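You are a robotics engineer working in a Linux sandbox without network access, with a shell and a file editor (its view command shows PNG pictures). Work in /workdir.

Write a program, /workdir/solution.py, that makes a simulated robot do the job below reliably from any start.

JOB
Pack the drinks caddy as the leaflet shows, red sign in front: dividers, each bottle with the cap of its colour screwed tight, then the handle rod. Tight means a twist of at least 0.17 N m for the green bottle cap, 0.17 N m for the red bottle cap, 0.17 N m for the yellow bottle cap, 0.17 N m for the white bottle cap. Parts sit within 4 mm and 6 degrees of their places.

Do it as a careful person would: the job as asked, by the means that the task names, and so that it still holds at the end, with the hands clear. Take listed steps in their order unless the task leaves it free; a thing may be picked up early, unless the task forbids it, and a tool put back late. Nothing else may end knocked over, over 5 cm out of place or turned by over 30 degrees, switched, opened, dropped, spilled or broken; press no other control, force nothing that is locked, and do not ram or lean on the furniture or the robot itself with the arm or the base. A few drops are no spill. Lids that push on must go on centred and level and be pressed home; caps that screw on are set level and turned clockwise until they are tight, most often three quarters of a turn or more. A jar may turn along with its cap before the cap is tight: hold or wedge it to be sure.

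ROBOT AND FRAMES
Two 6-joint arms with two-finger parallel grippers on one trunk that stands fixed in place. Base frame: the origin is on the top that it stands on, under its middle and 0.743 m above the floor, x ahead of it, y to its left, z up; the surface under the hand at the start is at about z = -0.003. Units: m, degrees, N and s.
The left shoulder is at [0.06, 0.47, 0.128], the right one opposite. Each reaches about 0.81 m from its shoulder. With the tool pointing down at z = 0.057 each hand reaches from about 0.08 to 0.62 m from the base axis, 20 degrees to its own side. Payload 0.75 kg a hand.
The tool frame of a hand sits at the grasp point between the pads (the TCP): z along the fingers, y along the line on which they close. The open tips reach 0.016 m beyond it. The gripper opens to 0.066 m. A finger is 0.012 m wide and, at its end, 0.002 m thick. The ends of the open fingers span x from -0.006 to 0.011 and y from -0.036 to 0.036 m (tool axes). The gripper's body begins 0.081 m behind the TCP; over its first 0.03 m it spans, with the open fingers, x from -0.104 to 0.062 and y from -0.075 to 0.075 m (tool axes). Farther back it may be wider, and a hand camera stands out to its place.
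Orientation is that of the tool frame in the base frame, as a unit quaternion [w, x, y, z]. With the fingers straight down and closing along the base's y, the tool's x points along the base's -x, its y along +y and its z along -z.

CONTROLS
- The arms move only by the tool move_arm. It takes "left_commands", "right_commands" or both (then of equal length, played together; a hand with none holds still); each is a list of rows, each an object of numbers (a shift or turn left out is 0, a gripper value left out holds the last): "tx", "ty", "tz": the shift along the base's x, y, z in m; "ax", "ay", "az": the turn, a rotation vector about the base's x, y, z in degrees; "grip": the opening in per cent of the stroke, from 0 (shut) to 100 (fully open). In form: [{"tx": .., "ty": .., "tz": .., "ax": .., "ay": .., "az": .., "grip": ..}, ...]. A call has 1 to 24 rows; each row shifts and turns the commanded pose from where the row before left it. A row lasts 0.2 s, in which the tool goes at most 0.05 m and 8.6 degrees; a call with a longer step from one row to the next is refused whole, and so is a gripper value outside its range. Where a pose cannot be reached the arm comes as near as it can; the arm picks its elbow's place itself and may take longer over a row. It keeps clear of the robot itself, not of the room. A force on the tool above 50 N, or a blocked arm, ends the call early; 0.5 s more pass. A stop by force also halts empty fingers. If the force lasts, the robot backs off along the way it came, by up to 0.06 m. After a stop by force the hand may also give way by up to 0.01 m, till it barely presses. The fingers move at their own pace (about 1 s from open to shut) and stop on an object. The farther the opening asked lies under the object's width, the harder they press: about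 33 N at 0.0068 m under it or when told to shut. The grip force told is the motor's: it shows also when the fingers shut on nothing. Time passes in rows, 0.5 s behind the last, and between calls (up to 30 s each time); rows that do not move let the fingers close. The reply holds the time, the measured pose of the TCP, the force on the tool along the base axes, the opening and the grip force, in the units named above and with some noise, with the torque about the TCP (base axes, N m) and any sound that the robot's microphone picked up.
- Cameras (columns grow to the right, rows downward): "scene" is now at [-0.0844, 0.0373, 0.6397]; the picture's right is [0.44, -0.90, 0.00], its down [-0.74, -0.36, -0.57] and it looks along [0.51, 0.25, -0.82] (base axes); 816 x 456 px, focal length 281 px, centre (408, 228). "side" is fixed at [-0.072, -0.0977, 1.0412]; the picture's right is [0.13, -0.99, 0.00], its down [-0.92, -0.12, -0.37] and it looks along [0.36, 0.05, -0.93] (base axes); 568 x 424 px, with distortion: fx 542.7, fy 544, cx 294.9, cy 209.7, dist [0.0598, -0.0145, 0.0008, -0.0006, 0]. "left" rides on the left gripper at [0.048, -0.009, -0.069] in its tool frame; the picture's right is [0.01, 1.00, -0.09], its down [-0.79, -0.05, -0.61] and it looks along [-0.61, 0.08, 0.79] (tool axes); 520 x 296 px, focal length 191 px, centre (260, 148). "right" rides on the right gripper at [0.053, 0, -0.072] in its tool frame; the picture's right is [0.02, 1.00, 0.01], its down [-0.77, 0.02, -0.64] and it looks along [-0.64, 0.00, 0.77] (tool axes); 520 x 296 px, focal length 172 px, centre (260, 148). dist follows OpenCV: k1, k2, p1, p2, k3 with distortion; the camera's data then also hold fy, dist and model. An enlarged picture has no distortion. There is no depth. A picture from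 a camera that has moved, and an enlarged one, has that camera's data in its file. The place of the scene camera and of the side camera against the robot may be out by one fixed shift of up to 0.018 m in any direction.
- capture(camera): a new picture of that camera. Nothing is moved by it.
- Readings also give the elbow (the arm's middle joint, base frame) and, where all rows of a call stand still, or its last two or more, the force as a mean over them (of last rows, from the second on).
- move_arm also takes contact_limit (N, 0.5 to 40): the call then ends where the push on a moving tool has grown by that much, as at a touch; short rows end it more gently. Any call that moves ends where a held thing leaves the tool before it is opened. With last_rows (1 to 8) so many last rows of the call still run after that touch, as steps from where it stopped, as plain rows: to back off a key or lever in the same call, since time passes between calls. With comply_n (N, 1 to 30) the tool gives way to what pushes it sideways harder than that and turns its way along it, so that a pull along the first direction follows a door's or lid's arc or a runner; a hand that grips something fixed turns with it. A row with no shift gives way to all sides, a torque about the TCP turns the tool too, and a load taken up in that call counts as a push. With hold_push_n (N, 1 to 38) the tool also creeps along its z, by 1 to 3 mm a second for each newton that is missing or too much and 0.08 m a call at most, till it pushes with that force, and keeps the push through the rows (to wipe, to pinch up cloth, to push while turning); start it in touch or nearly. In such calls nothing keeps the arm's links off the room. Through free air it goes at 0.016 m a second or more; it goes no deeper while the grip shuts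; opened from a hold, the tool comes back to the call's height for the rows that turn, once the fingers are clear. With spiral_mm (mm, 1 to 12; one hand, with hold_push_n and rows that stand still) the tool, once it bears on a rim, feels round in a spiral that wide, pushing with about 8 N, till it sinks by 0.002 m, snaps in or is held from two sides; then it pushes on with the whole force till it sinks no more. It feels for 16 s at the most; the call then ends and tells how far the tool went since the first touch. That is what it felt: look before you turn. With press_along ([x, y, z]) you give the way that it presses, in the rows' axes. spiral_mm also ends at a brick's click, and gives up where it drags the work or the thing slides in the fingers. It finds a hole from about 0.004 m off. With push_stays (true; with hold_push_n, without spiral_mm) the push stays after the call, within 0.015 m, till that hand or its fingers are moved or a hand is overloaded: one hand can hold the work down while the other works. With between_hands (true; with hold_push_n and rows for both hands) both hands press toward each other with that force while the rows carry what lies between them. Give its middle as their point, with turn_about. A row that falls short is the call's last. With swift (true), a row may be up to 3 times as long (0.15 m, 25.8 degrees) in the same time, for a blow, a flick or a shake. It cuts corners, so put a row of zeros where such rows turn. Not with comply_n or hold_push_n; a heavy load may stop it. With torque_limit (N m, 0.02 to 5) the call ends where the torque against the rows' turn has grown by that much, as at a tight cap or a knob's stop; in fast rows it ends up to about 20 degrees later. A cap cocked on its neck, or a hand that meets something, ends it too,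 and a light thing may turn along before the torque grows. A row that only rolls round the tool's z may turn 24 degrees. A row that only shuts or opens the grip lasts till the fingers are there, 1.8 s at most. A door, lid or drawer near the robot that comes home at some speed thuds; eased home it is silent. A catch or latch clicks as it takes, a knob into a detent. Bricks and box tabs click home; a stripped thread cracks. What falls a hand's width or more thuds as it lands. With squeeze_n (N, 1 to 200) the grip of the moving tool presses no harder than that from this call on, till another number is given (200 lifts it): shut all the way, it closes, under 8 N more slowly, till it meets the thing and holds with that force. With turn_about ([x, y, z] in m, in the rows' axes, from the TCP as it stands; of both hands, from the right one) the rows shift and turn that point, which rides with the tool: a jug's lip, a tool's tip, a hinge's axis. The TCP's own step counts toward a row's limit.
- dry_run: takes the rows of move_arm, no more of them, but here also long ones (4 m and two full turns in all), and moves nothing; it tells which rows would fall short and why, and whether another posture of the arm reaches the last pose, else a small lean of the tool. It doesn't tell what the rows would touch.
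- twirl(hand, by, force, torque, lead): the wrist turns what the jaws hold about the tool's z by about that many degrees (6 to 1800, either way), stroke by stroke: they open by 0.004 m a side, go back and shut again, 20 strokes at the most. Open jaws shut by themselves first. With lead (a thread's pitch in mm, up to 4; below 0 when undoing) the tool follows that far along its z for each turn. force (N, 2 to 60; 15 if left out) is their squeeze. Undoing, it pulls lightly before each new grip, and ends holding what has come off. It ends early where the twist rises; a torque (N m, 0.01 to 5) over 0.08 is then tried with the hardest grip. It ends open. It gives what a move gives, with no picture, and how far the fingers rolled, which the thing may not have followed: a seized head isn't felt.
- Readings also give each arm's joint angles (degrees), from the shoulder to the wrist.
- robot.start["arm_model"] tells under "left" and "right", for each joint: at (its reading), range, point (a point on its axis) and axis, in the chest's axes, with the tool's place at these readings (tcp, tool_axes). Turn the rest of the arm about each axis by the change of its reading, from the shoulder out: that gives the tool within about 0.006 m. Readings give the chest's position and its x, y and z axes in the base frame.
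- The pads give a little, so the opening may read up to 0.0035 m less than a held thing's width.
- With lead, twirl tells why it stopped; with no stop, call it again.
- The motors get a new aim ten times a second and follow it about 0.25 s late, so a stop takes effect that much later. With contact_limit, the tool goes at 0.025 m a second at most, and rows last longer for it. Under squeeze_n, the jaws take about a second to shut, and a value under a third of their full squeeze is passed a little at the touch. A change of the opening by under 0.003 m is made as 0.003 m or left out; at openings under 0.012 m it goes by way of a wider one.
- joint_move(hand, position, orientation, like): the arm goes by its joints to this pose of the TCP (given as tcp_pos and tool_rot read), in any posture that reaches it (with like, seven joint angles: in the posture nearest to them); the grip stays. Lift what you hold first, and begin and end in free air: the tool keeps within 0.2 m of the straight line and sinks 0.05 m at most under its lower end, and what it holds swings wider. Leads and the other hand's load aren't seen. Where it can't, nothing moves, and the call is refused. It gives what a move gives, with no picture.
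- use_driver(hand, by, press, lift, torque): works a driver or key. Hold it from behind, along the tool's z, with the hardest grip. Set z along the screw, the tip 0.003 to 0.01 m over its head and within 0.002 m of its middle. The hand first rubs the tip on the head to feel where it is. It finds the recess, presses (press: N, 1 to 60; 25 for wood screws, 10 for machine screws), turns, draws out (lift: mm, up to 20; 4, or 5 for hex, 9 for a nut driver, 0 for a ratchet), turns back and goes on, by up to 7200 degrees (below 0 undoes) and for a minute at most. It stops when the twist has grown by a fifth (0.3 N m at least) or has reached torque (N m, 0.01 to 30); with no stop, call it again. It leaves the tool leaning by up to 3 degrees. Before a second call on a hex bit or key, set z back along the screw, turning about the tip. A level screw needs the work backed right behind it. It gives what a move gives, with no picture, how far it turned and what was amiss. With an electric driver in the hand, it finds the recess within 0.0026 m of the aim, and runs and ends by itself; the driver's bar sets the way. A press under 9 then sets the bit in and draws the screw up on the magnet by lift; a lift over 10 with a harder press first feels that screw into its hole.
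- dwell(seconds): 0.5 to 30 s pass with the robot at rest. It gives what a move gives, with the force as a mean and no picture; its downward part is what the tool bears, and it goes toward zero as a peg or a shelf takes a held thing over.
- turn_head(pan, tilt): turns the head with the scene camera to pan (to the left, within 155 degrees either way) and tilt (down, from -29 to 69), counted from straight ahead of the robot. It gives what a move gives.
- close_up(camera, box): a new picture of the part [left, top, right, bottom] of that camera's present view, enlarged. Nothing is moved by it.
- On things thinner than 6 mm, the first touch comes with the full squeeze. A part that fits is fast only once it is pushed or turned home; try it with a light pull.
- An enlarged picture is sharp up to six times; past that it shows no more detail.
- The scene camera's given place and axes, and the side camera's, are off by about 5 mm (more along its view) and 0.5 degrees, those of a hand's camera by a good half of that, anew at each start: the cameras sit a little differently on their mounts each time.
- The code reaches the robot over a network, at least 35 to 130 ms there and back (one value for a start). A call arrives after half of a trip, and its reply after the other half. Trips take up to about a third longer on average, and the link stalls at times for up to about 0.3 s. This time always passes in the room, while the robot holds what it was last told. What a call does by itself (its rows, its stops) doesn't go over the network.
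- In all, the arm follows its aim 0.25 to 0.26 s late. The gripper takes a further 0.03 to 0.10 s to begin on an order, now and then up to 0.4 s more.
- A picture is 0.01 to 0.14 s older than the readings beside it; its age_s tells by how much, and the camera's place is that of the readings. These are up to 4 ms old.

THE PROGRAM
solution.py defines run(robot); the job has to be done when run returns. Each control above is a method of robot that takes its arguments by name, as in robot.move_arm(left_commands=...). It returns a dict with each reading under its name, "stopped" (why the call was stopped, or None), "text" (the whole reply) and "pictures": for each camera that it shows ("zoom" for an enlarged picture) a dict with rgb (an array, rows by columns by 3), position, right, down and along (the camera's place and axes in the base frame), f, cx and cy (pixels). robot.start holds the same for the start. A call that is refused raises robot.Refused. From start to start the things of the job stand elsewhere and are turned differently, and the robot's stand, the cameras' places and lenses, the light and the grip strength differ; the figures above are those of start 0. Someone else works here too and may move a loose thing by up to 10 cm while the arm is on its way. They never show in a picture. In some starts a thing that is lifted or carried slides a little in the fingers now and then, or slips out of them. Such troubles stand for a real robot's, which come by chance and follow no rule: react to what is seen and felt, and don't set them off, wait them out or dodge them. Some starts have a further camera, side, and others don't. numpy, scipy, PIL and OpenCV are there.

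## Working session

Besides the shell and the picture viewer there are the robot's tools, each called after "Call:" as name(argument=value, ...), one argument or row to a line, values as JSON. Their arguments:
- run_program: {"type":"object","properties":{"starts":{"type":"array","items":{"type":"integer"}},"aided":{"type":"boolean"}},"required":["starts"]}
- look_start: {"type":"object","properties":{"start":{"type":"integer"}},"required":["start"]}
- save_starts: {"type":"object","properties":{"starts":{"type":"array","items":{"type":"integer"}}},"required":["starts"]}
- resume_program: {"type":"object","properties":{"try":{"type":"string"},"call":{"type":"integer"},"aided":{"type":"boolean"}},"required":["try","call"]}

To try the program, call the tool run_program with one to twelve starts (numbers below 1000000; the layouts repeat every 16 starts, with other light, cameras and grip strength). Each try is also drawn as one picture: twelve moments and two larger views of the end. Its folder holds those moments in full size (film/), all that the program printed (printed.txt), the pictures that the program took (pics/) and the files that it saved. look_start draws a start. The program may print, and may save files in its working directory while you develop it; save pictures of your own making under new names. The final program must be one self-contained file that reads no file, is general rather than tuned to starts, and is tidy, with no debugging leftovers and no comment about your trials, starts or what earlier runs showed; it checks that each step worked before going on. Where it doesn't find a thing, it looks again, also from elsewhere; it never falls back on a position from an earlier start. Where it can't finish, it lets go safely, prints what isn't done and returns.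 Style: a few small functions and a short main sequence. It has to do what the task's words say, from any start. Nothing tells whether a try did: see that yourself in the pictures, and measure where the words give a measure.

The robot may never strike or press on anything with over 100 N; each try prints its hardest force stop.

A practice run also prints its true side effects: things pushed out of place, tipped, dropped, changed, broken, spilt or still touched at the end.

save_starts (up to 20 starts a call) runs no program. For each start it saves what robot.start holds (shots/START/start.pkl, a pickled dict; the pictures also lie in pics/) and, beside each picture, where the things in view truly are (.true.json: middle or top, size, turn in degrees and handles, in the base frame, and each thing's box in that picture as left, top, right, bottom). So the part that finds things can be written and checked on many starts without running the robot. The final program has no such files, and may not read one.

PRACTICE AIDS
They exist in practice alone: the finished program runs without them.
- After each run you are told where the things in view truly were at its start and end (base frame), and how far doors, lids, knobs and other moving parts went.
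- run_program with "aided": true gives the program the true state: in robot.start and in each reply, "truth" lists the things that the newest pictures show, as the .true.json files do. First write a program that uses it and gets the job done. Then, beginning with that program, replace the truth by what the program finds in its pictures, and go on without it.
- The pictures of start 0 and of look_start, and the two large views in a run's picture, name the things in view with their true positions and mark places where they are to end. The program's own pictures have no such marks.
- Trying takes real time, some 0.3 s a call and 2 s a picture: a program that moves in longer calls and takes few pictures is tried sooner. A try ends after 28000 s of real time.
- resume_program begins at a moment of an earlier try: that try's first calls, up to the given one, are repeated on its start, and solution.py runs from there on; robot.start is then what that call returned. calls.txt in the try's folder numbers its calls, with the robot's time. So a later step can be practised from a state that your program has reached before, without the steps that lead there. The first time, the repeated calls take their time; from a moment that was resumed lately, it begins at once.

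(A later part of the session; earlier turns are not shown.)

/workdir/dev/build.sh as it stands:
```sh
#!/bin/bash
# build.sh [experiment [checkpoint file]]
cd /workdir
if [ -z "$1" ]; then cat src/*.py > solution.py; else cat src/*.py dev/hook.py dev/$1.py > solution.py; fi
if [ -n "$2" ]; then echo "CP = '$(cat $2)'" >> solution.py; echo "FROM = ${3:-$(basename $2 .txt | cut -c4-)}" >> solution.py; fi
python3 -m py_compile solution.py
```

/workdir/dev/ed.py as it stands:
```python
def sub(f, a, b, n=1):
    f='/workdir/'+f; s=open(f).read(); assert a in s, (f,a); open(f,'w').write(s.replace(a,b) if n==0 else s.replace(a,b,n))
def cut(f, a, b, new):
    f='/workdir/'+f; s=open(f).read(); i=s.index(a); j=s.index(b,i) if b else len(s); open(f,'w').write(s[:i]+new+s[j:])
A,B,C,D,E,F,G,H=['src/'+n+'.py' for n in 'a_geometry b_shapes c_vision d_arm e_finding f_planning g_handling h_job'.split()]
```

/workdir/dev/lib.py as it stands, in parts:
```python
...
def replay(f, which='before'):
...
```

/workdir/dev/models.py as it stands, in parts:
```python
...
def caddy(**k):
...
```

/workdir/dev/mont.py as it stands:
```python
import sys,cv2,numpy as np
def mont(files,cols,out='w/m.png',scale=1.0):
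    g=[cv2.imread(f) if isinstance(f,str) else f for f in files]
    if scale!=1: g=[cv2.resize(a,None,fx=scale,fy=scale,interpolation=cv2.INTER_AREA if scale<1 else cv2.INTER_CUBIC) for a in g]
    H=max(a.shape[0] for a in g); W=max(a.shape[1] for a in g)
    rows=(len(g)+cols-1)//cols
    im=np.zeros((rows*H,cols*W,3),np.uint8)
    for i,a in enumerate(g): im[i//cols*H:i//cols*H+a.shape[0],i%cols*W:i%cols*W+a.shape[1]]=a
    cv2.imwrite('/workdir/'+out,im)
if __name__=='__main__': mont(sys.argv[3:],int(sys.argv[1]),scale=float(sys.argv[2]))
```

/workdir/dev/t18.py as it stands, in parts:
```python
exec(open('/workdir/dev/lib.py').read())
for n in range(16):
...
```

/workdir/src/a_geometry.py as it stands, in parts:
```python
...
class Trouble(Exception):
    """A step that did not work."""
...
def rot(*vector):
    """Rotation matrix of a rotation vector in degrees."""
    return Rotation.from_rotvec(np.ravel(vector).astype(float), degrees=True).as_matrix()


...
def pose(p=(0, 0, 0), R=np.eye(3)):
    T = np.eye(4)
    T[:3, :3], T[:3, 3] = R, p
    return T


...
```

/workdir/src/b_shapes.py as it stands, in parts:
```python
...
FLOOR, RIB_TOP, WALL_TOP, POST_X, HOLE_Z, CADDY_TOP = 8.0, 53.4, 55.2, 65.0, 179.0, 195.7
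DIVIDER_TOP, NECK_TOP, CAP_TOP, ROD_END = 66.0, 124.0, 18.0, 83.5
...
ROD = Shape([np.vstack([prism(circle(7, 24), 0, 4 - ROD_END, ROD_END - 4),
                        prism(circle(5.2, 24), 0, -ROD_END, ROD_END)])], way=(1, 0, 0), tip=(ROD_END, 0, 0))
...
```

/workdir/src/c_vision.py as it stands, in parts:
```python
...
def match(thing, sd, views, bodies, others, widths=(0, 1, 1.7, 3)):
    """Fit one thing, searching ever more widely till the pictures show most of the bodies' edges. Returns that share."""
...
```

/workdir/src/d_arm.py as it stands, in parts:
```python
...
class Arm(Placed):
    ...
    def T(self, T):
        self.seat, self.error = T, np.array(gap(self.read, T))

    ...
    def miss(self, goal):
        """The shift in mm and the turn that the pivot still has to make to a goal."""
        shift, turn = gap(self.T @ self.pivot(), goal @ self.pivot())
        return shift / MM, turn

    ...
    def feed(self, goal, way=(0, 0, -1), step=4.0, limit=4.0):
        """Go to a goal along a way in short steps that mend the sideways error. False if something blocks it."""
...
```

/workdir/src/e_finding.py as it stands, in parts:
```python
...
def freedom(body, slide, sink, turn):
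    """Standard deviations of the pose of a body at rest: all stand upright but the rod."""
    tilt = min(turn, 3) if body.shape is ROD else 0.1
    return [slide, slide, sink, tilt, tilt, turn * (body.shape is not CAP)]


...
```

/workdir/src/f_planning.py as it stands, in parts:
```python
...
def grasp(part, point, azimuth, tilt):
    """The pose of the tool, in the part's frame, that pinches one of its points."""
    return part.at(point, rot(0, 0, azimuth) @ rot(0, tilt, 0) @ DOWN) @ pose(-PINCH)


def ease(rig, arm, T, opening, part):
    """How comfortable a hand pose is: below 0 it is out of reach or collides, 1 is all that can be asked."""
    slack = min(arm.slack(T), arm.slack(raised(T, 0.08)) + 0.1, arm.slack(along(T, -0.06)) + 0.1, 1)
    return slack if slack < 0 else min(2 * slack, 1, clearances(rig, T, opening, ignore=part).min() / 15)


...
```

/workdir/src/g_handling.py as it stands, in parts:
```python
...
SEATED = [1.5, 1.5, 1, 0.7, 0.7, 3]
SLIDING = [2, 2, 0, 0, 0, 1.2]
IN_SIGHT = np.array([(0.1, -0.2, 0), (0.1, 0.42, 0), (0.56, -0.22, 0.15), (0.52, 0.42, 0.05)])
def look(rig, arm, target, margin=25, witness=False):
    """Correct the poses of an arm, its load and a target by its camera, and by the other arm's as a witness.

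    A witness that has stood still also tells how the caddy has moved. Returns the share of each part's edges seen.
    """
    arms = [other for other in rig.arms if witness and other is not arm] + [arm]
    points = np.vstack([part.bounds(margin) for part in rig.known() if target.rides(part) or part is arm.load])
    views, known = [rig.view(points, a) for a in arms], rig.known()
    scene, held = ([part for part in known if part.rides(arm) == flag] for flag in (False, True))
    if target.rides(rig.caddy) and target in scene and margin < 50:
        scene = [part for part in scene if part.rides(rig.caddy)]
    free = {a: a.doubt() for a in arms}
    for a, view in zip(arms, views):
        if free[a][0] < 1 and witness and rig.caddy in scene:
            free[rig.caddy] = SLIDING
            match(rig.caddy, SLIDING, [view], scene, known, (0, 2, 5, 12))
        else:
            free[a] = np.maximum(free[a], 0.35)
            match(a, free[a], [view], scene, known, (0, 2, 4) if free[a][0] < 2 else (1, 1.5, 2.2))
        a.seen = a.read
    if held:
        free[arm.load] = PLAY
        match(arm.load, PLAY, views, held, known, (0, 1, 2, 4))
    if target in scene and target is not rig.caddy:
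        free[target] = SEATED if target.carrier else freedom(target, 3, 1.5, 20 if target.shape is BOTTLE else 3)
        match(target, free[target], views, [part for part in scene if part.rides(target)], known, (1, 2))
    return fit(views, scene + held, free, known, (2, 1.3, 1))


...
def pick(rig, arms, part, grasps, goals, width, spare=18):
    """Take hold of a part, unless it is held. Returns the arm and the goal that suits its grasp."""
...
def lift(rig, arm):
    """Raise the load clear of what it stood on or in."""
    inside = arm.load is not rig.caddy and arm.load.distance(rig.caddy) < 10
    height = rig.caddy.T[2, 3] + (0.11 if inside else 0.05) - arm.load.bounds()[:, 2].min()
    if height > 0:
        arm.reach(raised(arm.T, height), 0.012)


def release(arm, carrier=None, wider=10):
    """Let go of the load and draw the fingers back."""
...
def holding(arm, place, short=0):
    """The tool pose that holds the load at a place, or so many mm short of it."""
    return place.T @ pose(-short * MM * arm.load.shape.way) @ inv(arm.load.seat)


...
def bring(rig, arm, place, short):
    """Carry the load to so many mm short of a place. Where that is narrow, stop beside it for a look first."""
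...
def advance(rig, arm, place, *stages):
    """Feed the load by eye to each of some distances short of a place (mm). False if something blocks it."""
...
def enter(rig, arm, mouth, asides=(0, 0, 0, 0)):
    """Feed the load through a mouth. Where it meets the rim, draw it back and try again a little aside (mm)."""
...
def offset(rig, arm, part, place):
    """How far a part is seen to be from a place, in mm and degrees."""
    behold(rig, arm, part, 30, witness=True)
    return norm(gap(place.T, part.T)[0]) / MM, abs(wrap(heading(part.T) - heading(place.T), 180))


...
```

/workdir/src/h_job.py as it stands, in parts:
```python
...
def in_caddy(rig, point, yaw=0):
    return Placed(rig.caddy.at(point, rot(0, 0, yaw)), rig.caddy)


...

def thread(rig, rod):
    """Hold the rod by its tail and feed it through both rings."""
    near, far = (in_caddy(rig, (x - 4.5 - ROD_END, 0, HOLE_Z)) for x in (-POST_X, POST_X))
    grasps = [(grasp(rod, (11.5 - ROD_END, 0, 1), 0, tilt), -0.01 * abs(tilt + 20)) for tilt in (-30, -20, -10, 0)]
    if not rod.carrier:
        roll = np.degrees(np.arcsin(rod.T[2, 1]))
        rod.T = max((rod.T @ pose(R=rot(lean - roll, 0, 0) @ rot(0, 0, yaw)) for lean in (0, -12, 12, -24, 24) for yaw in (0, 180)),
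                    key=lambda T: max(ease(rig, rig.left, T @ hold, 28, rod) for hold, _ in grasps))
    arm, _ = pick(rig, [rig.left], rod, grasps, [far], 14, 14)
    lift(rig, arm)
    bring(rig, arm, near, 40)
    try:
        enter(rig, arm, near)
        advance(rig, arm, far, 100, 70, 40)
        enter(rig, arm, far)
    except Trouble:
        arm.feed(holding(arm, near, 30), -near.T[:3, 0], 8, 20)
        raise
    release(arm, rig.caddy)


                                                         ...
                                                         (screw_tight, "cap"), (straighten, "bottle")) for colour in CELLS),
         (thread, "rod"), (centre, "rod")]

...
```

```bash
cd /workdir; cat dev/mock.py; cat dev/lib.py; python3 dev/brief.py runs/026_start4/log.txt | cut -c1-700
```

```text
"""python3 dev/mock.py layouts... : runs solution.py on an ideal robot with blank pictures (smoke test, reach, clearance)."""
import sys,os,pickle,glob,json,runpy,numpy as np,builtins
from scipy.spatial.transform import Rotation as Ro

def go(n):
    os.makedirs(f'/workdir/w/mock/{n}',exist_ok=True); os.chdir(f'/workdir/w/mock/{n}')
    g={'__name__':'s'}; src=open('/workdir/solution.py').read()
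    exec(compile(src,'/workdir/solution.py','exec'),g)
    if 'true_bodies' not in g: exec(open('/workdir/dev/hook.py').read(),g)
    g['RECORD']=False; g['show']=lambda *a,**k:None
    st=pickle.load(open(f'/workdir/shots/{n}/start.pkl','rb')); truth={}
    for f in glob.glob(f'/workdir/shots/{n}/pics/*.true.json'):
        d=json.load(open(f)); d=d if isinstance(d,list) else d['things']; truth.update({t['name']:t for t in d})
    TB=g['true_bodies'](truth.values()); rigs=[]; count={'fit':0,'search':0}; worst={}
    init=g['Rig'].__init__
    def ini(self,*a): init(self,*a); rigs.append(self)
    g['Rig'].__init__=ini
    _fit,_search=g['fit'],g['search']
    def fit(views,bodies,free,*a,**k):
        count['fit']+=1
        if count['fit']%25==1: _fit(views,bodies,free,*a,**k)
        return {b:0.8 for b in [*bodies,'all']}
    def search(thing,*a,**k):
        count['search']+=1
        if count['search']%25==1: T=thing.T; _search(thing,*a,**k); thing.T=T
    g['fit'],g['search']=fit,search
    g['colour_error']=lambda *a:0.0
    def find_missing(rig,view,least):
        for k,p in rig.parts.items():
            if not p.known and k in TB: p.carrier=None; p.T,p.scale,p.known=TB[k].T,TB[k].scale,True
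    g['find_missing']=find_missing; g['face_sign']=lambda *a:None
    class Robot:
        start=st
        class Refused(Exception): pass
        def __init__(s): s.n=0
        def reply(s,**k):
            s.n+=1; return {**{a:b for a,b in rigs[-1].state.items() if a!='pictures'},'stopped':None,'text':'','pictures':{},**k}
        def move_arm(s,**k):
            rig=rigs[-1]; out={}
            for arm in rig.arms:
                h=arm.name; rows=k.get(h+'_commands')
                if not rows: continue
                assert len(rows)<=24
                p=np.array(rig.state[h+'_tcp_pos'],float); R=Ro.from_quat(np.roll(rig.state[h+'_tool_rot'],-1)); w=rig.state[h+'_grip_width']
                for r in rows:
                    d=np.array([r['tx'],r['ty'],r['tz']]); t=np.array([r['ax'],r['ay'],r['az']])
                    roll=np.linalg.norm(np.cross(t,R.as_matrix()[:,2]))<0.3
                    assert np.linalg.norm(d)<=0.05 and np.linalg.norm(t)<=(24 if roll else 8.6),r
                    p=p+d; R=Ro.from_rotvec(t,degrees=True)*R; T=g['nudged'](g['pose'](p,R.as_matrix()),*arm.error)
                    if 'grip' in r:
                        assert 0<=r['grip']<=100; w=r['grip']*0.00066
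                        if w<0.002 and rig.known():
                            P=g['apply'](T,g['PINCH']); near=min(rig.known(),key=lambda b:b.shape.distance(b.local(P[None]))-5*(b.shape is g['CAP']))
                            w={'caddy':9 if T[2,2]<-.5 else 31,'divider':5,'bottle':26,'cap':35,'rod':14}[near.name.split()[-1]]*near.scale*.001-.001 if near.shape.distance(near.local(P[None]))<3 else 0
                    sl=arm.slack(T)
                    if sl<0.05 and s.n>8: worst[h,'slack']=min(worst.get((h,'slack'),(9,)),(round(float(sl),2),s.n,str(np.round(arm.joints(T),2)),str(np.round(T[:3,3],2))))
                    hand=g['Body']('',g['hand_shape'](round(w*1000)),T)
                    for b in rig.known():
                        if b.rides(arm) or b.shape.distance(b.local(g['apply'](T,g['PINCH'])[None]))<12: continue
                        dd=hand.distance(b)
                        if arm.load and np.linalg.norm(d)>0.0125:
                            dl=arm.load.distance(b)
                            if dl<12: key=('LOAD',arm.load.name,b.name); worst[key]=min(worst.get(key,(99,)),(round(float(dl),1),s.n))
                        if dd<3.5: key=(h,arm.load and arm.load.name,b.name); worst[key]=min(worst.get(key,(9,)),(round(float(dd),1),s.n))
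                out.update({h+'_tcp_pos':list(p),h+'_tool_rot':list(np.roll(R.as_quat(),1)),h+'_grip_width':w,h+'_ft_force':[0,0,1.0],**({h+'_grasp_force':30*(rows[-1]['grip']==0)} if 'grip' in rows[-1] else {}),h+'_moment':[0,0,0.4*(s.n%40>30)]})
            if 'torque_limit' in k and s.n%7==0: out['stopped']='torque'
            return s.reply(**out)
        def joint_move(s,hand,position,orientation,like): return s.reply(**{hand+'_tcp_pos':position,hand+'_tool_rot':orientation,hand+'_joint angles':like})
        def turn_head(s,**k): return s.reply()
        def dwell(s,**k): return s.reply()
        def pic(s,c): p=st['pictures'][c]; return {**p,'rgb':np.full_like(p['rgb'],90)}
        def capture(s,camera): return s.reply(pictures={camera:s.pic(camera)})
        def close_up(s,camera,box): return s.reply(pictures={'zoom':s.pic(camera)})
    r=Robot(); g['run'](r); builtins.print(n,'calls',r.n,{k:v for k,v in worst.items() if k!=('right',None,'caddy') or v[0]<-1},[l[:80] for l in open('log.txt') if l.startswith(('Trou','Stop','Trace'))][:2])
for n in sys.argv[1:]: go(int(n))
import glob,pickle,sys,os
src=''.join(open(f).read() for f in sorted(glob.glob('/workdir/src/*.py')))+open('/workdir/dev/hook.py').read()
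exec(compile(src,'solution','exec'))
def overlay(view,bodies,others=(),k=1.0,tag=''):
    im = cv2.resize(view.rgb[:, :, ::-1].copy(), None, fx=k, fy=k, interpolation=cv2.INTER_CUBIC)
    for n, b in enumerate(bodies):
        for p in view.project(b.world(b.shape.points[view.edges(b, [*bodies, *others])])):
            cv2.circle(im, tuple(np.int32(((p + 0.5) * k - 0.5) * 16)), 10, [(255, 0, 0), (0, 255, 0), (255, 0, 255), (255, 255, 0)][n % 4], -1, cv2.LINE_AA, 4)
    cv2.putText(im, tag, (5, 18), 0, 0.6, (0, 255, 255), 2)
    return im
sys.path.insert(0,'/workdir/dev')
from mont import mont
import json
def fake(n, canonical=True):
    class Rb: start=pickle.load(open(f'/workdir/shots/{n}/start.pkl','rb'))
    rig=Rig(Rb); truth={}
    for f in glob.glob(f'/workdir/shots/{n}/pics/*.true.json'):
        d=json.load(open(f)); d=d if isinstance(d,list) else d['things']
        truth.update({t['name']:t for t in d})
    for k,b in true_bodies(truth.values()).items():
        p=rig.parts[k]; p.T,p.scale,p.known=b.T,b.scale,True
    if canonical: rig.caddy.T=raised(CADDY_SPOT,rig.caddy.T[2,3])
    for a in rig.arms: a.seat=pose((0.2,0.36*a.side,0.27),rot(0,0,-75*a.side)@DOWN)
    return rig
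def replay(f, which='before'):
    d=pickle.load(open(f,'rb')); shots=[{**s,'rgb':cv2.imdecode(s['rgb'],1)} for s in d['shots']]
    class Rb:
        def close_up(self,**k): return {'stopped':None,'pictures':{'zoom':shots[-1 if k['camera']==d['args'][0] else 0]}}
    rig=restore(Rb(), d[which]); rig.state['truth']=d['truth'] or []
    arm=getattr(rig,d['args'][0]); other=[a for a in rig.arms if a is not arm][0]
    views=[View(s,a.camera,[x.hand() for x in rig.arms]) for s,a in zip(shots[::-1],(arm,other))]
    return rig,arm,rig.parts[d['args'][1]],views,d
chl1.21 v1:.68 chl1.21 v2:.63 g31.8 chr0.49 v4:.83 chr0.58 v6:.72 r10:.13 r10:.13 r10:.16 r2.5:.18 r2.5:.25 r2.5:.26 r2.5:.23 r10:.23 r2.5:.35 r0:.28 r0:.32 r0:.30 r2.5:.36 r0:.34 r0:.30 r0:.31 r2.5:.35 r0:.32 r0:.33 r0:.33 v8:.77 v10:.68 DONE est [-29.7 -23.6 117.4 -2.7] true [-29.4 -25.4 118. -65. ] tilt 0 371s |12 935
 chl1.21 v11:.69 chl1.21 v12:.65 g31.8 chr0.47 v14:.80 chr0.61 v16:.75 r10:.12 r10:.18 r10:.23 r2.5:.24 r2.5:.28 r2.5:.24 r2.5:.33 r0:.35 r0:.36 r0:.33 v18:.70 v20:.67 DONE est [ 30.5 -24.7 116.1 1.9] true [ 30.5 -24.5 118. -85. ] tilt 0 335s |13 1129
 chl1.21 v21:.68 chl1.21 v22:.66 g31.8 chr0.83 v24:.83 chr0.86 v26:.85 r10:.16 r2.5:.18 r2.5:.18 r2.5:.28 r2.5:.27 r2.5:.26 r2.5:.33 r0:.29 r0:.27 r0:.32 r2.5:.32 r0:.29 r0:.28 r0:.26 r2.5:.35 r0:.29 r0:.29 r0:.29 r10:.55 r0:.47 r0:.47 r0:.43 v28:.71 v30:.70 DONE est [-26.0 23.0 117.5 0.6] true [-26.5 24.4 118. -83. ] tilt 0 393s |14 1343
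 chl1.21 v31:.68 chl1.21 v32:.67 g31.8 chr0.79 v34:.54 chr0.65 v36:.44 <#1469 caddy -1 -4 0 -1 0> r10:.18 r2.5:.23 r2.5:.20 r2.5:.26 r2.5:.26 r10:.25 r2.5:.44 r0:.45 r0:.41 r0:.44 v38:.73 v40:.62 DONE est [ 28.2 25.1 117.3 4.9] true [ 28.4 25.5 118. 14. ] tilt 0 316s |15 1542
 v42:.76 DONE est [-29.2 -24.5 65.3 -1.1] true [-30.4 -23.4 65. -1. ] tilt 0 9s |16 1549
 v44:.77 DONE est [ 29.1 -25.4 65.6 0.1] true [ 29.5 -25.5 65. 0. ] tilt 0 3s |17 1551
 v46:.69 chr0.68 v48:.78 chr0.67 v50:.80 g33.7 BLOCK(0.0,F9.7) v52:.66 chr0.68 v54:.77 chr0.70 v56:.79 g34.0 BLOCK(-0.0,F9.0) v58:.67 chr0.66 v60:.76 chr0.66 v62:.76 g33.7 BLOCK(0.0,F7.8) v64:.66 chr0.60 v66:.78 chr0.64 v68:.79 g34.0 BLOCK(-0.1,F6.8) <Trouble: the yellow bottle stands askew.> <#1666 v69 caddy [183 -38 7] -89 moved [ 0 -1 -0] [-0 -0 -0] ([0.179, -0.048, 0.087], -89.0)> v71:.67 DONE est [-27.6 24.4 64.4 0.5] true [-28.5 24.5 65. -1. ] tilt 0 142s |18 1668
 v73:.64 DONE est [28.1 25.3 65.3 0.6] true [28.4 25.5 65. -2. ] tilt 0 3s |19 1670
 chl0.98 v74:.88 ALL0.54 chl0.80 v75:.89 BLOCK(-31.4,F2.1) <Trouble: the fingers do not get round the rod.> <#1715 v76 caddy [183 -38 7] -88 moved [ 0 0 -0] [ 0 -0 0 ] ([0.179, -0.048, 0.087], -89.0)> chl0.98 v77:.89 ALL0.54 chl1.13 v78:.87 ALL0.57 BLOCK(-33.1,F3.6) <Trouble: the fingers do not get round the rod.> <#1759 v79 caddy [183 -38 7] -88 moved [0 0 0] [ 0 -0 0] ([0.179, -0.048, 0.087], -89.0)> chl1.00 v80:.88 ALL0.54 chl1.04 v81:.88 ALL0.57 BLOCK(-26.1,F3.0) <Trouble: the fingers do not get round the rod.> <#1802 v82 caddy [183 -38 7] -88 moved [ 0 -0 -0] [-0 0 -0] ([0.179, -0.048, 0.087], -89.0)> chl1.00 v83:.89 ALL0.54 chl0.98 v84:.89 ALL0.58 BLOCK(-33.3,F2.1) <Trouble: the finger
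<run_path>.Trouble: giving up on the rod
```

Call:
resume_program(
  try="026_start4",
  call=1670,
  aided=true,
)

```text
start 4: the program ran to its end; ended at 1805 s after 82 calls; force stops 0; side effects: drinks board is still touched; picture: runs/028_start4/film.png
truly, at the start (base frame, m): drinks caddy middle [0.233, -0.001, 0.087], turned -91.0 degrees; long pale divider middle [0.252, 0.296, 0.036], turned -174.0 degrees; short dark divider middle [0.258, 0.23, 0.036], turned 99.0 degrees; cane juice bottle middle [0.393, -0.082, 0.058], turned 5.0 degrees; rose drink bottle middle [0.454, -0.054, 0.058], turned 38.0 degrees; turmeric drink bottle middle [0.484, 0.011, 0.058], turned -94.0 degrees; coconut milk bottle middle [0.389, 0.022, 0.058], turned -129.0 degrees; handle rod middle [0.221, 0.353, 0.019], turned -6.0 degrees; green bottle cap middle [0.201, 0.137, 0.013], turned -11.0 degrees; red bottle cap middle [0.33, 0.201, 0.013], turned -7.0 degrees; yellow bottle cap middle [0.29, 0.168, 0.013], turned -68.0 degrees; white bottle cap middle [0.248, 0.151, 0.013], turned 42.0 degrees; divider board middle [0.255, 0.263, 0.008], turned 6.0 degrees; bottle tray middle [0.425, -0.018, 0.002], turned -85.0 degrees; packed snack box middle [0.616, 0.276, 0.228], turned -68.0 degrees; packed snack box middle [0.627, 0.278, 0.17], turned -71.0 degrees
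truly, at the end (base frame, m): drinks caddy middle [0.179, -0.048, 0.087], turned -89.0 degrees; long pale divider middle [0.179, -0.047, 0.033], turned 91.0 degrees; short dark divider middle [0.179, -0.048, 0.033], turned 0.0 degrees; cane juice bottle middle [0.155, -0.018, 0.06], turned 90.0 degrees; rose drink bottle middle [0.154, -0.078, 0.06], turned -89.0 degrees; turmeric drink bottle middle [0.203, -0.019, 0.06], turned -90.0 degrees; coconut milk bottle middle [0.205, -0.076, 0.06], turned -91.0 degrees; handle rod middle [0.22, 0.358, 0.019], turned -4.0 degrees; green bottle cap middle [0.155, -0.018, 0.113], turned 25.0 degrees; red bottle cap middle [0.154, -0.078, 0.113], turned -174.0 degrees; yellow bottle cap middle [0.203, -0.019, 0.113], turned -172.0 degrees; white bottle cap middle [0.205, -0.076, 0.113], turned -75.0 degrees; divider board middle [0.256, 0.269, 0.008], turned 7.0 degrees; packed snack box middle [0.591, 0.484, 0.17], turned -86.0 degrees; packed snack box middle [0.648, 0.396, 0.024], turned -88.0 degrees; packed snack box middle [0.627, 0.278, 0.17], turned -71.0 degrees
^^^^^^^^^^^^^^^
  File "solution.py", line 1543, in attempt
    t0 = time.time(); _attempt(rig, step, part, *a)
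                      ~~~~~~~~^^^^^^^^^^^^^^^^^^^^^
  File "solution.py", line 1356, in attempt
    raise Trouble(f"giving up on the {part.name}")
<run_path>.Trouble: giving up on the rod
```

```bash
cd /workdir; cut -c1-420 runs/028_start4/log.txt | head -40; ls runs/028_start4
```

```text
choose rod 1.13 left at [-66.71   0.     0.93] z [ 0.34  0.   -0.94] x [-0.01  0.94 -0.33] 0.0s
#1674 v1 look left rod 0.86  corr [ -1.27 -10.32   2.69] [0.05 0.28 0.59] 1s
choose rod 1.21 left at [-66.71   0.     0.93] z [ 0.34  0.   -0.94] x [-0.01  0.94 -0.33] 0.0s
#1677 v2 look left rod 0.86  corr [-0.21  1.15  1.48] [0.12 0.02 0.14] 1s
   #1682 feed False -9.8,3.2,-21.5 F2.8 | -8.7,3.4,-16.9 F3.1 | -5.5,1.7,-11.9 F2.8 | -4.0,1.0,-7.5 F8.4 | -3.9,1.2,-7.0 F22.2 turn [ 0.02  0.73 -0.64]
Trouble: the fingers do not get round the rod.
#1689 v3 caddy [183.15 -38.26   7.07] -88.9 moved [ 0.02  0.33 -0.05] [ 0.04 -0.01  0.11] ([0.179, -0.048, 0.087], -89.0)
choose rod 1.13 left at [-66.71   0.     0.93] z [ 0.34  0.   -0.94] x [-0.01  0.94 -0.33] 0.0s
#1693 v4 look left rod 0.87  corr [ 0.62 -0.15 -0.24] [-1.13  0.3  -0.17] 1s
choose rod 1.21 left at [-66.71   0.     0.93] z [ 0.34  0.   -0.94] x [-0.01  0.94 -0.33] 0.0s
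#1696 v5 look left rod 0.86  corr [-0.54  0.76 -0.19] [0.06 0.05 0.09] 1s
   #1699 feed False -7.6,2.9,-13.2 F0.7 | -6.5,2.4,-12.5 F10.7 | -6.3,2.3,-12.3 F18.4 turn [0.09 1.16 0.04]
Trouble: the fingers do not get round the rod.
#1706 v6 caddy [183.22 -38.26   7.14] -88.9 moved [0.07 0.   0.07] [ 0.   -0.07  0.  ] ([0.179, -0.048, 0.087], -89.0)
choose rod 1.13 left at [-66.71   0.     0.93] z [ 0.34  0.   -0.94] x [-0.01  0.94 -0.33] 0.0s
#1710 v7 look left rod 0.87  corr [-0.32 -4.28  0.62] [ 1.02 -0.66 -0.79] 1s
choose rod 1.21 left at [-66.71   0.     0.93] z [ 0.34  0.   -0.94] x [-0.01  0.94 -0.33] 0.0s
#1713 v8 look left rod 0.86  corr [ 0.    1.55 -0.3 ] [0.14 0.13 0.14] 1s
   #1717 feed False -9.0,5.0,-18.6 F2.3 | -6.2,2.9,-13.7 F1.8 | -5.7,2.9,-11.7 F9.4 | -5.5,3.0,-11.4 F15.4 turn [ 0.2   1.   -0.39]
Trouble: the fingers do not get round the rod.
#1724 v9 caddy [183.26 -38.36   7.05] -88.9 moved [ 0.03 -0.1  -0.09] [-0.04  0.01 -0.04] ([0.179, -0.048, 0.087], -89.0)
choose rod 1.13 left at [-66.71   0.     0.93] z [ 0.34  0.   -0.94] x [-0.01  0.94 -0.33] 0.0s
#1728 v10 look left rod 0.87  corr [1.07 0.68 1.3 ] [-2.18  0.01 -0.03] 1s
choose rod 1.21 left at [-66.71   0.     0.93] z [ 0.34  0.   -0.94] x [-0.01  0.94 -0.33] 0.0s
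#1731 v11 look left rod 0.85  corr [-0.43  0.85 -0.31] [ 0.06 -0.03  0.11] 1s
   #1734 feed False -7.4,4.4,-15.0 F1.3 | -6.0,3.5,-12.8 F6.9 | -5.8,3.4,-12.6 F17.5 turn [ 0.55  0.97 -0.3 ]
Trouble: the fingers do not get round the rod.
#1741 v12 caddy [183.16 -38.34   7.26] -88.9 moved [-0.1   0.01  0.21] [-0.01  0.01  0.01] ([0.179, -0.048, 0.087], -89.0)
choose rod 1.13 left at [-66.71   0.     0.93] z [ 0.34  0.   -0.94] x [-0.01  0.94 -0.33] 0.0s
#1745 v13 look left rod 0.88  corr [-1.05 -4.91 -0.34] [ 2.08 -0.44 -0.89] 1s
choose rod 1.21 left at [-66.71   0.     0.93] z [ 0.34  0.   -0.94] x [-0.01  0.94 -0.33] 0.0s
#1748 v14 look left rod 0.86  corr [0.44 1.81 0.2 ] [0.17 0.14 0.19] 1s
   #1752 feed False -9.7,4.5,-18.5 F2.6 | -7.5,3.8,-14.1 F2.1 | -6.0,3.2,-12.0 F11.8 | -5.7,3.2,-11.7 F23.0 turn [ 0.49  1.37 -0.03]
Trouble: the fingers do not get round the rod.
Traceback (most recent call last):
  File "solution.py", line 1536, in run
    try: f(robot)
         ~^^^^^^^
  File "solution.py", line 1553, in run
    for step, name in STEPS[FROM:]: attempt(rig, step, rig.parts[name])
calls.txt
film
film.png
k001.pkl
k002.pkl
k004.pkl
k005.pkl
k007.pkl
k008.pkl
k010.pkl
k011.pkl
k013.pkl
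k014.pkl
log.txt
pics
printed.txt
solution.py
v001_rod.jpg
v002_rod.jpg
v003_head.jpg
v004_rod.jpg
v005_rod.jpg
v006_head.jpg
v007_rod.jpg
v008_rod.jpg
v009_head.jpg
v010_rod.jpg
v011_rod.jpg
v012_head.jpg
v013_rod.jpg
v014_rod.jpg
```

View /workdir/runs/028_start4/film.png

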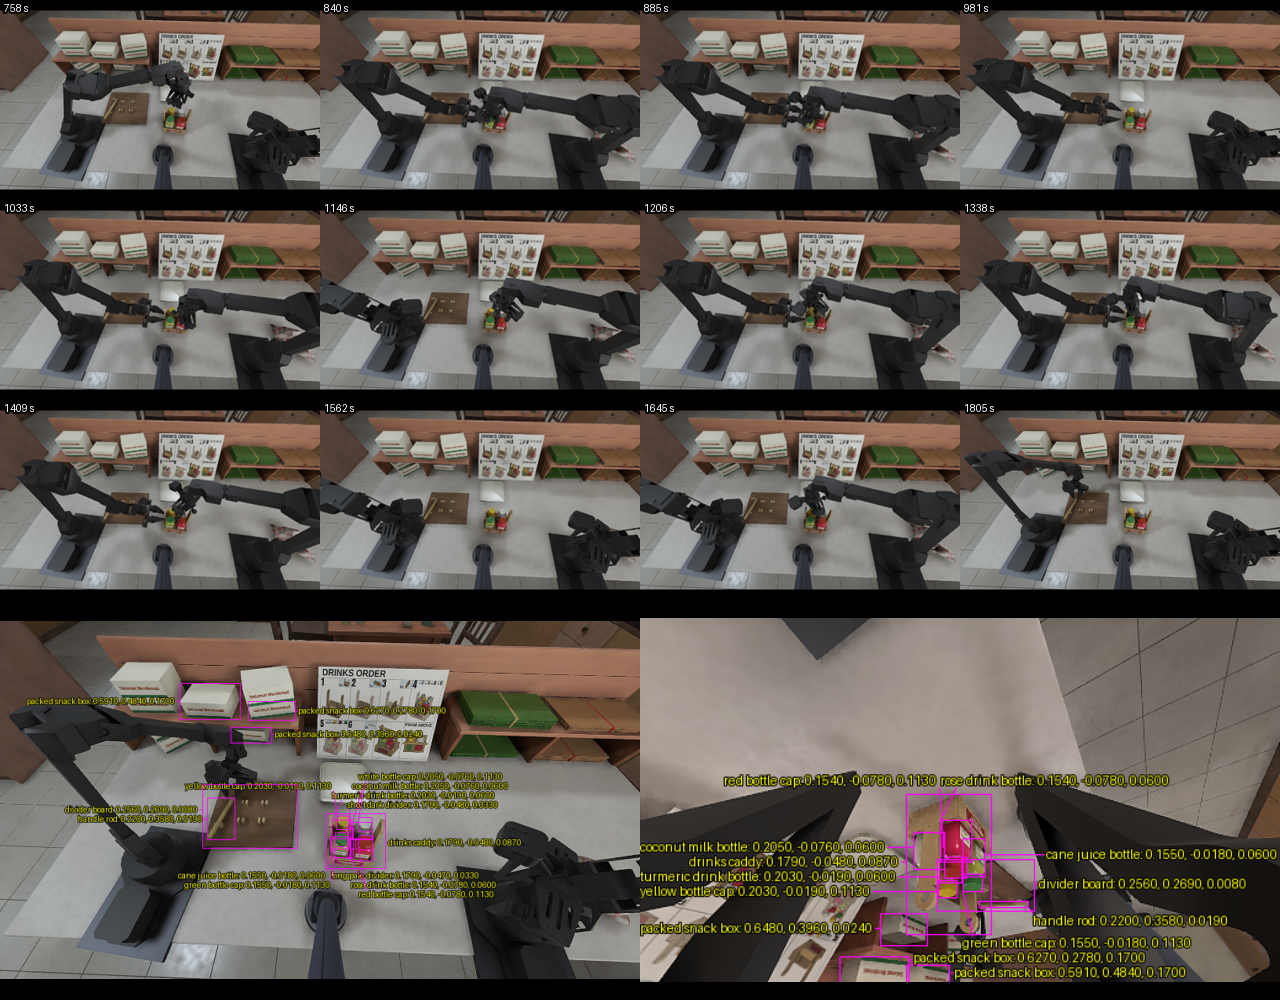

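```bash
cd /workdir; cat > dev/t19.py <<'E'
exec(open('/workdir/dev/lib.py').read())
for k in (1,2,5,8,11,14):
    for which in ('before','after'):
        rig,arm,part,views,d=replay(f'/workdir/runs/028_start4/k{k:03d}.pkl',which)
        t={t['name']:t for t in d['truth']}
        print(k,which,'rod',part.T[:3,3]*1000,part.T[:3,0],'true',t['handle rod']['centre'],t['handle rod']['tilt'],t['handle rod']['size'],'arm',arm.T[:3,3]*1000,'err',arm.error[0]*1000,arm.error[1],part.scale, rig.caddy.T[:3,3]*1000)
print(t.keys()); print(t.get('divider board'), t.get('drinks board'))
E
python3 dev/t19.py; python3 dev/mont.py 2 0.8 runs/028_start4/v00{1,2,4,5}_rod.jpg
```

```text
1 before rod [221.76 358.35  36.17] [-0.99  0.1   0.1 ] true [0.219, 0.356, 0.019] 7 [0.156, 0.013, 0.013] arm [318.95 332.2  101.22] err [-0.45  9.7  11.62] [1.52 1.23 0.77] 0.9265005062431517 [183.13 -38.59   7.12]
1 after rod [221.21 358.49  36.11] [-0.99  0.09  0.12] true [0.219, 0.356, 0.019] 7 [0.156, 0.013, 0.013] arm [317.68 321.87 103.9 ] err [-1.72 -0.63 14.3 ] [1.57 1.52 1.36] 0.9265005062431517 [183.13 -38.59   7.12]
2 before rod [221.21 358.49  36.11] [-0.99  0.09  0.12] true [0.219, 0.356, 0.019] 7 [0.156, 0.013, 0.013] arm [300.48 341.97  64.1 ] err [-1.72 -0.63 14.3 ] [1.57 1.52 1.36] 0.9265005062431517 [183.13 -38.59   7.12]
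2 after rod [220.74 358.57  35.92] [-0.99  0.09  0.12] true [0.219, 0.356, 0.019] 7 [0.156, 0.013, 0.013] arm [300.28 343.13  65.59] err [-1.92  0.53 15.79] [1.69 1.53 1.5 ] 0.9265005062431517 [183.13 -38.59   7.12]
5 before rod [219.96 358.73  35.42] [-0.99  0.09  0.13] true [0.219, 0.356, 0.019] 7 [0.156, 0.013, 0.013] arm [300.4  341.98  61.65] err [-1.3   0.38 15.55] [0.56 1.84 1.31] 0.9265005062431517 [183.15 -38.26   7.07]
5 after rod [220.45 358.65  35.68] [-0.99  0.09  0.12] true [0.219, 0.356, 0.019] 7 [0.156, 0.013, 0.013] arm [299.86 342.74  61.46] err [-1.84  1.14 15.36] [0.61 1.89 1.4 ] 0.9265005062431517 [183.15 -38.26   7.07]
8 before rod [219.64 358.85  34.96] [-0.99  0.09  0.12] true [0.22, 0.357, 0.019] 7 [0.156, 0.013, 0.013] arm [299.34 342.56  62.57] err [-2.16 -3.14 15.97] [1.64 1.22 0.63] 0.9265005062431517 [183.22 -38.26   7.14]
8 after rod [220.74 358.66  35.58] [-0.99  0.09  0.12] true [0.22, 0.357, 0.019] 7 [0.156, 0.013, 0.013] arm [299.34 344.11  62.27] err [-2.16 -1.59 15.67] [1.77 1.35 0.76] 0.9265005062431517 [183.22 -38.26   7.14]
11 before rod [221.65 358.49  36.42] [-0.99  0.09  0.11] true [0.22, 0.357, 0.019] 7 [0.156, 0.013, 0.013] arm [300.91 341.49  62.97] err [-1.09 -0.91 16.97] [-0.41  1.38  0.71] 0.9265005062431517 [183.26 -38.36   7.05]
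11 after rod [220.97 358.62  35.7 ] [-0.99  0.09  0.12] true [0.22, 0.357, 0.019] 7 [0.156, 0.013, 0.013] arm [300.48 342.34  62.66] err [-1.52 -0.06 16.66] [-0.35  1.34  0.82] 0.9265005062431517 [183.26 -38.36   7.05]
14 before rod [220.77 358.68  35.46] [-0.99  0.09  0.11] true [0.22, 0.358, 0.019] 7 [0.156, 0.013, 0.013] arm [299.02 342.73  62.52] err [-2.58 -4.97 16.32] [ 1.74  0.89 -0.05] 0.9265005062431517 [183.16 -38.34   7.26]
14 after rod [221.38 358.58  35.85] [-0.99  0.1   0.11] true [0.22, 0.358, 0.019] 7 [0.156, 0.013, 0.013] arm [299.46 344.54  62.72] err [-2.14 -3.16 16.52] [1.91 1.03 0.15] 0.9265005062431517 [183.16 -38.34   7.26]
dict_keys(['drinks caddy', 'long pale divider', 'short dark divider', 'cane juice bottle', 'rose drink bottle', 'turmeric drink bottle', 'coconut milk bottle', 'handle rod', 'green bottle cap', 'red bottle cap', 'yellow bottle cap', 'white bottle cap', 'divider board', 'packed snack box'])
{'name': 'divider board', 'centre': [0.256, 0.269, 0.008], 'size': [0.234, 0.271, 0.024], 'yaw': 7.0, 'tilt': 0, 'foot_top_z': [-0.005, 0.02]} None
```

View /workdir/w/m.png

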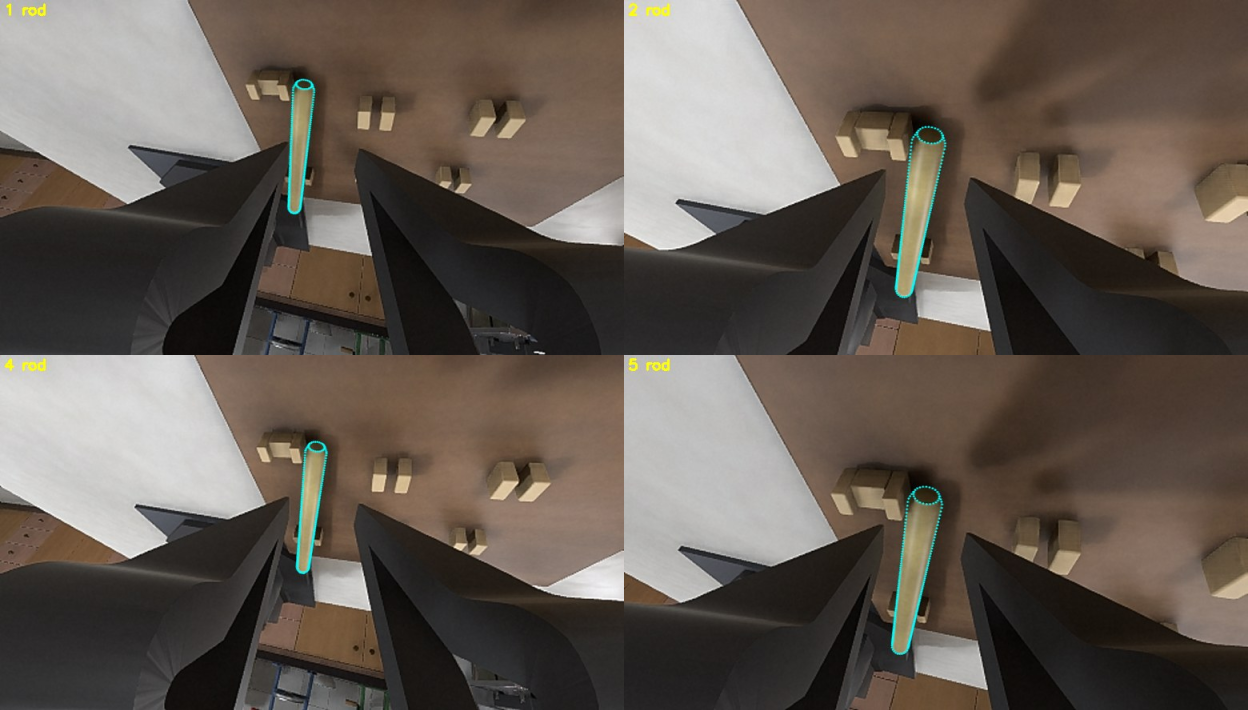

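```bash
cd /workdir; cat > /tmp/e.py <<'E'
exec(open('/workdir/dev/ed.py').read())
cut(H,'def thread(rig, rod):','STEPS =','''def rod_grasps(rod, x):
    return [(grasp(rod, (x, 0, 1), 0, tilt), -0.01 * abs(tilt + 10)) for tilt in range(-30, 21, 10)]


def ring_mouth(rig, x):
    return in_caddy(rig, (x - 4.5 - ROD_END, 0, HOLE_Z))


def hang_in_ring(rig, rod):
    """Feed the rod through the left ring till it balances there."""
    mouth, place, grasps = ring_mouth(rig, -POST_X), in_caddy(rig, (-POST_X, 0, HOLE_Z)), rod_grasps(rod, -24)
    if not rod.carrier:
        roll = np.degrees(np.arcsin(rod.T[2, 1]))
        rod.T = max((rod.T @ pose(R=rot(-roll, 0, 0) @ rot(0, 0, yaw)) for yaw in (0, 180)),
                    key=lambda T: sum(ease(rig, rig.left, T @ hold, 28, rod) for hold, _ in grasps))
    arm, _ = pick(rig, [rig.left], rod, grasps, [place], 14)
    lift(rig, arm)
    bring(rig, arm, mouth, 40)
    try:
        enter(rig, arm, mouth)
        if not advance(rig, arm, place, 60, 40, 20, 0):
            raise Trouble("the rod sticks in its ring")
    except Trouble:
        arm.feed(holding(arm, mouth, 30), -mouth.T[:3, 0], 6, 20)
        raise
    release(arm, rig.caddy)


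def insert_rod(rig, rod):
    """Once the rod hangs in one ring, it is taken between the posts and fed through the other."""
    if rod.carrier is not rig.caddy:
        hang_in_ring(rig, rod)
    mouth, place = ring_mouth(rig, POST_X), in_caddy(rig, (0, 0, HOLE_Z))
    arm, _ = pick(rig, rig.arms, rod, rod_grasps(rod, 33), [place], 14)
    try:
        advance(rig, arm, mouth, 28)
        enter(rig, arm, mouth)
        way = place.T[:3, 0] * np.sign(arm.miss(holding(arm, place))[0] @ place.T[:3, 0])
        arm.feed(holding(arm, place), way, 3, 14)
    finally:
        release(arm, rig.caddy)
    if offset(rig, arm, rod, place)[0] > 2.5:
        raise Trouble("the rod is not centred")


''')
sub(H,'(thread, "rod"), (centre, "rod")]','(insert_rod, "rod")]')
sub(G,'SLIDING = [2, 2, 0, 0, 0, 1.2]','SLIDING, ROCKING = [2, 2, 0, 0, 0, 1.2], [2, 2, 0.7, 0.6, 0.6, 1.2]')
sub(G,'''            free[rig.caddy] = SLIDING
            match(rig.caddy, SLIDING, [view]''','''            free[rig.caddy] = ROCKING if rig.parts["rod"].carrier else SLIDING
            match(rig.caddy, free[rig.caddy], [view]''')
sub(G,'''        free[target] = SEATED if target.carrier else freedom(''','''        seated = target.carrier and target.shape is not ROD
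        free[target] = SEATED if seated else freedom(''')
E
python3 /tmp/e.py; dev/build.sh e10; (OMP_NUM_THREADS=1 python3 dev/mock.py 4 & OMP_NUM_THREADS=1 python3 dev/mock.py 0; wait); python3 dev/brief.py w/mock/4/log.txt "CHECKPOINT 19"; dev/build.sh e10 runs/026_start4/cp_19.txt
```

```text
0 calls 1019 {('left', None, 'caddy'): (2.8, 980)} []
4 calls 1055 {('right', None, 'yellow cap'): (2.6, 674)} []
|19 939
 chl0.67 v0:.80 chl0.76 v0:.80 g12.9 v0:.80/.80 v0:.80/.80 v0:.80/.80 v0:.80/.80 v0:.80/.80 v0:.80/.80 v0:.80/.80 v0:.80/.80 chl0.78 v0:.80 chl0.79 v0:.80 g12.9 v0:.80/.80 v0:.80/.80 v0:.80/.80 v0:.80/.80 v0:.80/.80 v0:.80 DONE est [ -0.9 0. 166.8 -0. ] 3s |20 1049
```

Call:
resume_program(
  try="026_start4",
  call=1670,
  aided=true,
)

```text
start 4: the program ran to its end; ended at 1888 s after 203 calls; force stops 0; side effects: none; picture: runs/029_start4/film.png
truly, at the start (base frame, m): drinks caddy middle [0.233, -0.001, 0.087], turned -91.0 degrees; long pale divider middle [0.252, 0.296, 0.036], turned -174.0 degrees; short dark divider middle [0.258, 0.23, 0.036], turned 99.0 degrees; cane juice bottle middle [0.393, -0.082, 0.058], turned 5.0 degrees; rose drink bottle middle [0.454, -0.054, 0.058], turned 38.0 degrees; turmeric drink bottle middle [0.484, 0.011, 0.058], turned -94.0 degrees; coconut milk bottle middle [0.389, 0.022, 0.058], turned -129.0 degrees; handle rod middle [0.221, 0.353, 0.019], turned -6.0 degrees; green bottle cap middle [0.201, 0.137, 0.013], turned -11.0 degrees; red bottle cap middle [0.33, 0.201, 0.013], turned -7.0 degrees; yellow bottle cap middle [0.29, 0.168, 0.013], turned -68.0 degrees; white bottle cap middle [0.248, 0.151, 0.013], turned 42.0 degrees; divider board middle [0.255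, 0.263, 0.008], turned 6.0 degrees; bottle tray middle [0.425, -0.018, 0.002], turned -85.0 degrees; packed snack box middle [0.616, 0.276, 0.228], turned -68.0 degrees; packed snack box middle [0.627, 0.278, 0.17], turned -71.0 degrees
truly, at the end (base frame, m): drinks caddy middle [0.181, -0.058, 0.087], turned -90.0 degrees; long pale divider middle [0.18, -0.058, 0.033], turned 90.0 degrees; short dark divider middle [0.18, -0.058, 0.033], turned -1.0 degrees; cane juice bottle middle [0.157, -0.029, 0.06], turned 90.0 degrees; rose drink bottle middle [0.156, -0.089, 0.06], turned -90.0 degrees; turmeric drink bottle middle [0.205, -0.029, 0.06], turned -90.0 degrees; coconut milk bottle middle [0.206, -0.087, 0.06], turned -92.0 degrees; handle rod middle [0.181, -0.053, 0.161], turned 90.0 degrees; green bottle cap middle [0.157, -0.029, 0.113], turned 24.0 degrees; red bottle cap middle [0.156, -0.089, 0.113], turned -175.0 degrees; yellow bottle cap middle [0.205, -0.029, 0.113], turned -173.0 degrees; white bottle cap middle [0.206, -0.087, 0.113], turned -75.0 degrees; bottle tray middle [0.425, -0.018, 0.002], turned -85.0 degrees; divider board middle [0.258, 0.27, 0.008], turned 8.0 degrees; red checked towel middle [0.167, -0.678, 0.018], its own corners [[0.256, -0.615, 0.006], [0.197, -0.699, -0.004], [0.084, -0.775, -0.004], [0.194, -0.621, 0.015]], 20% lying open
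^^^^^^^^^^^^^^^
  File "solution.py", line 1554, in attempt
    t0 = time.time(); _attempt(rig, step, part, *a)
                      ~~~~~~~~^^^^^^^^^^^^^^^^^^^^^
  File "solution.py", line 1367, in attempt
    raise Trouble(f"giving up on the {part.name}")
<run_path>.Trouble: giving up on the rod
```

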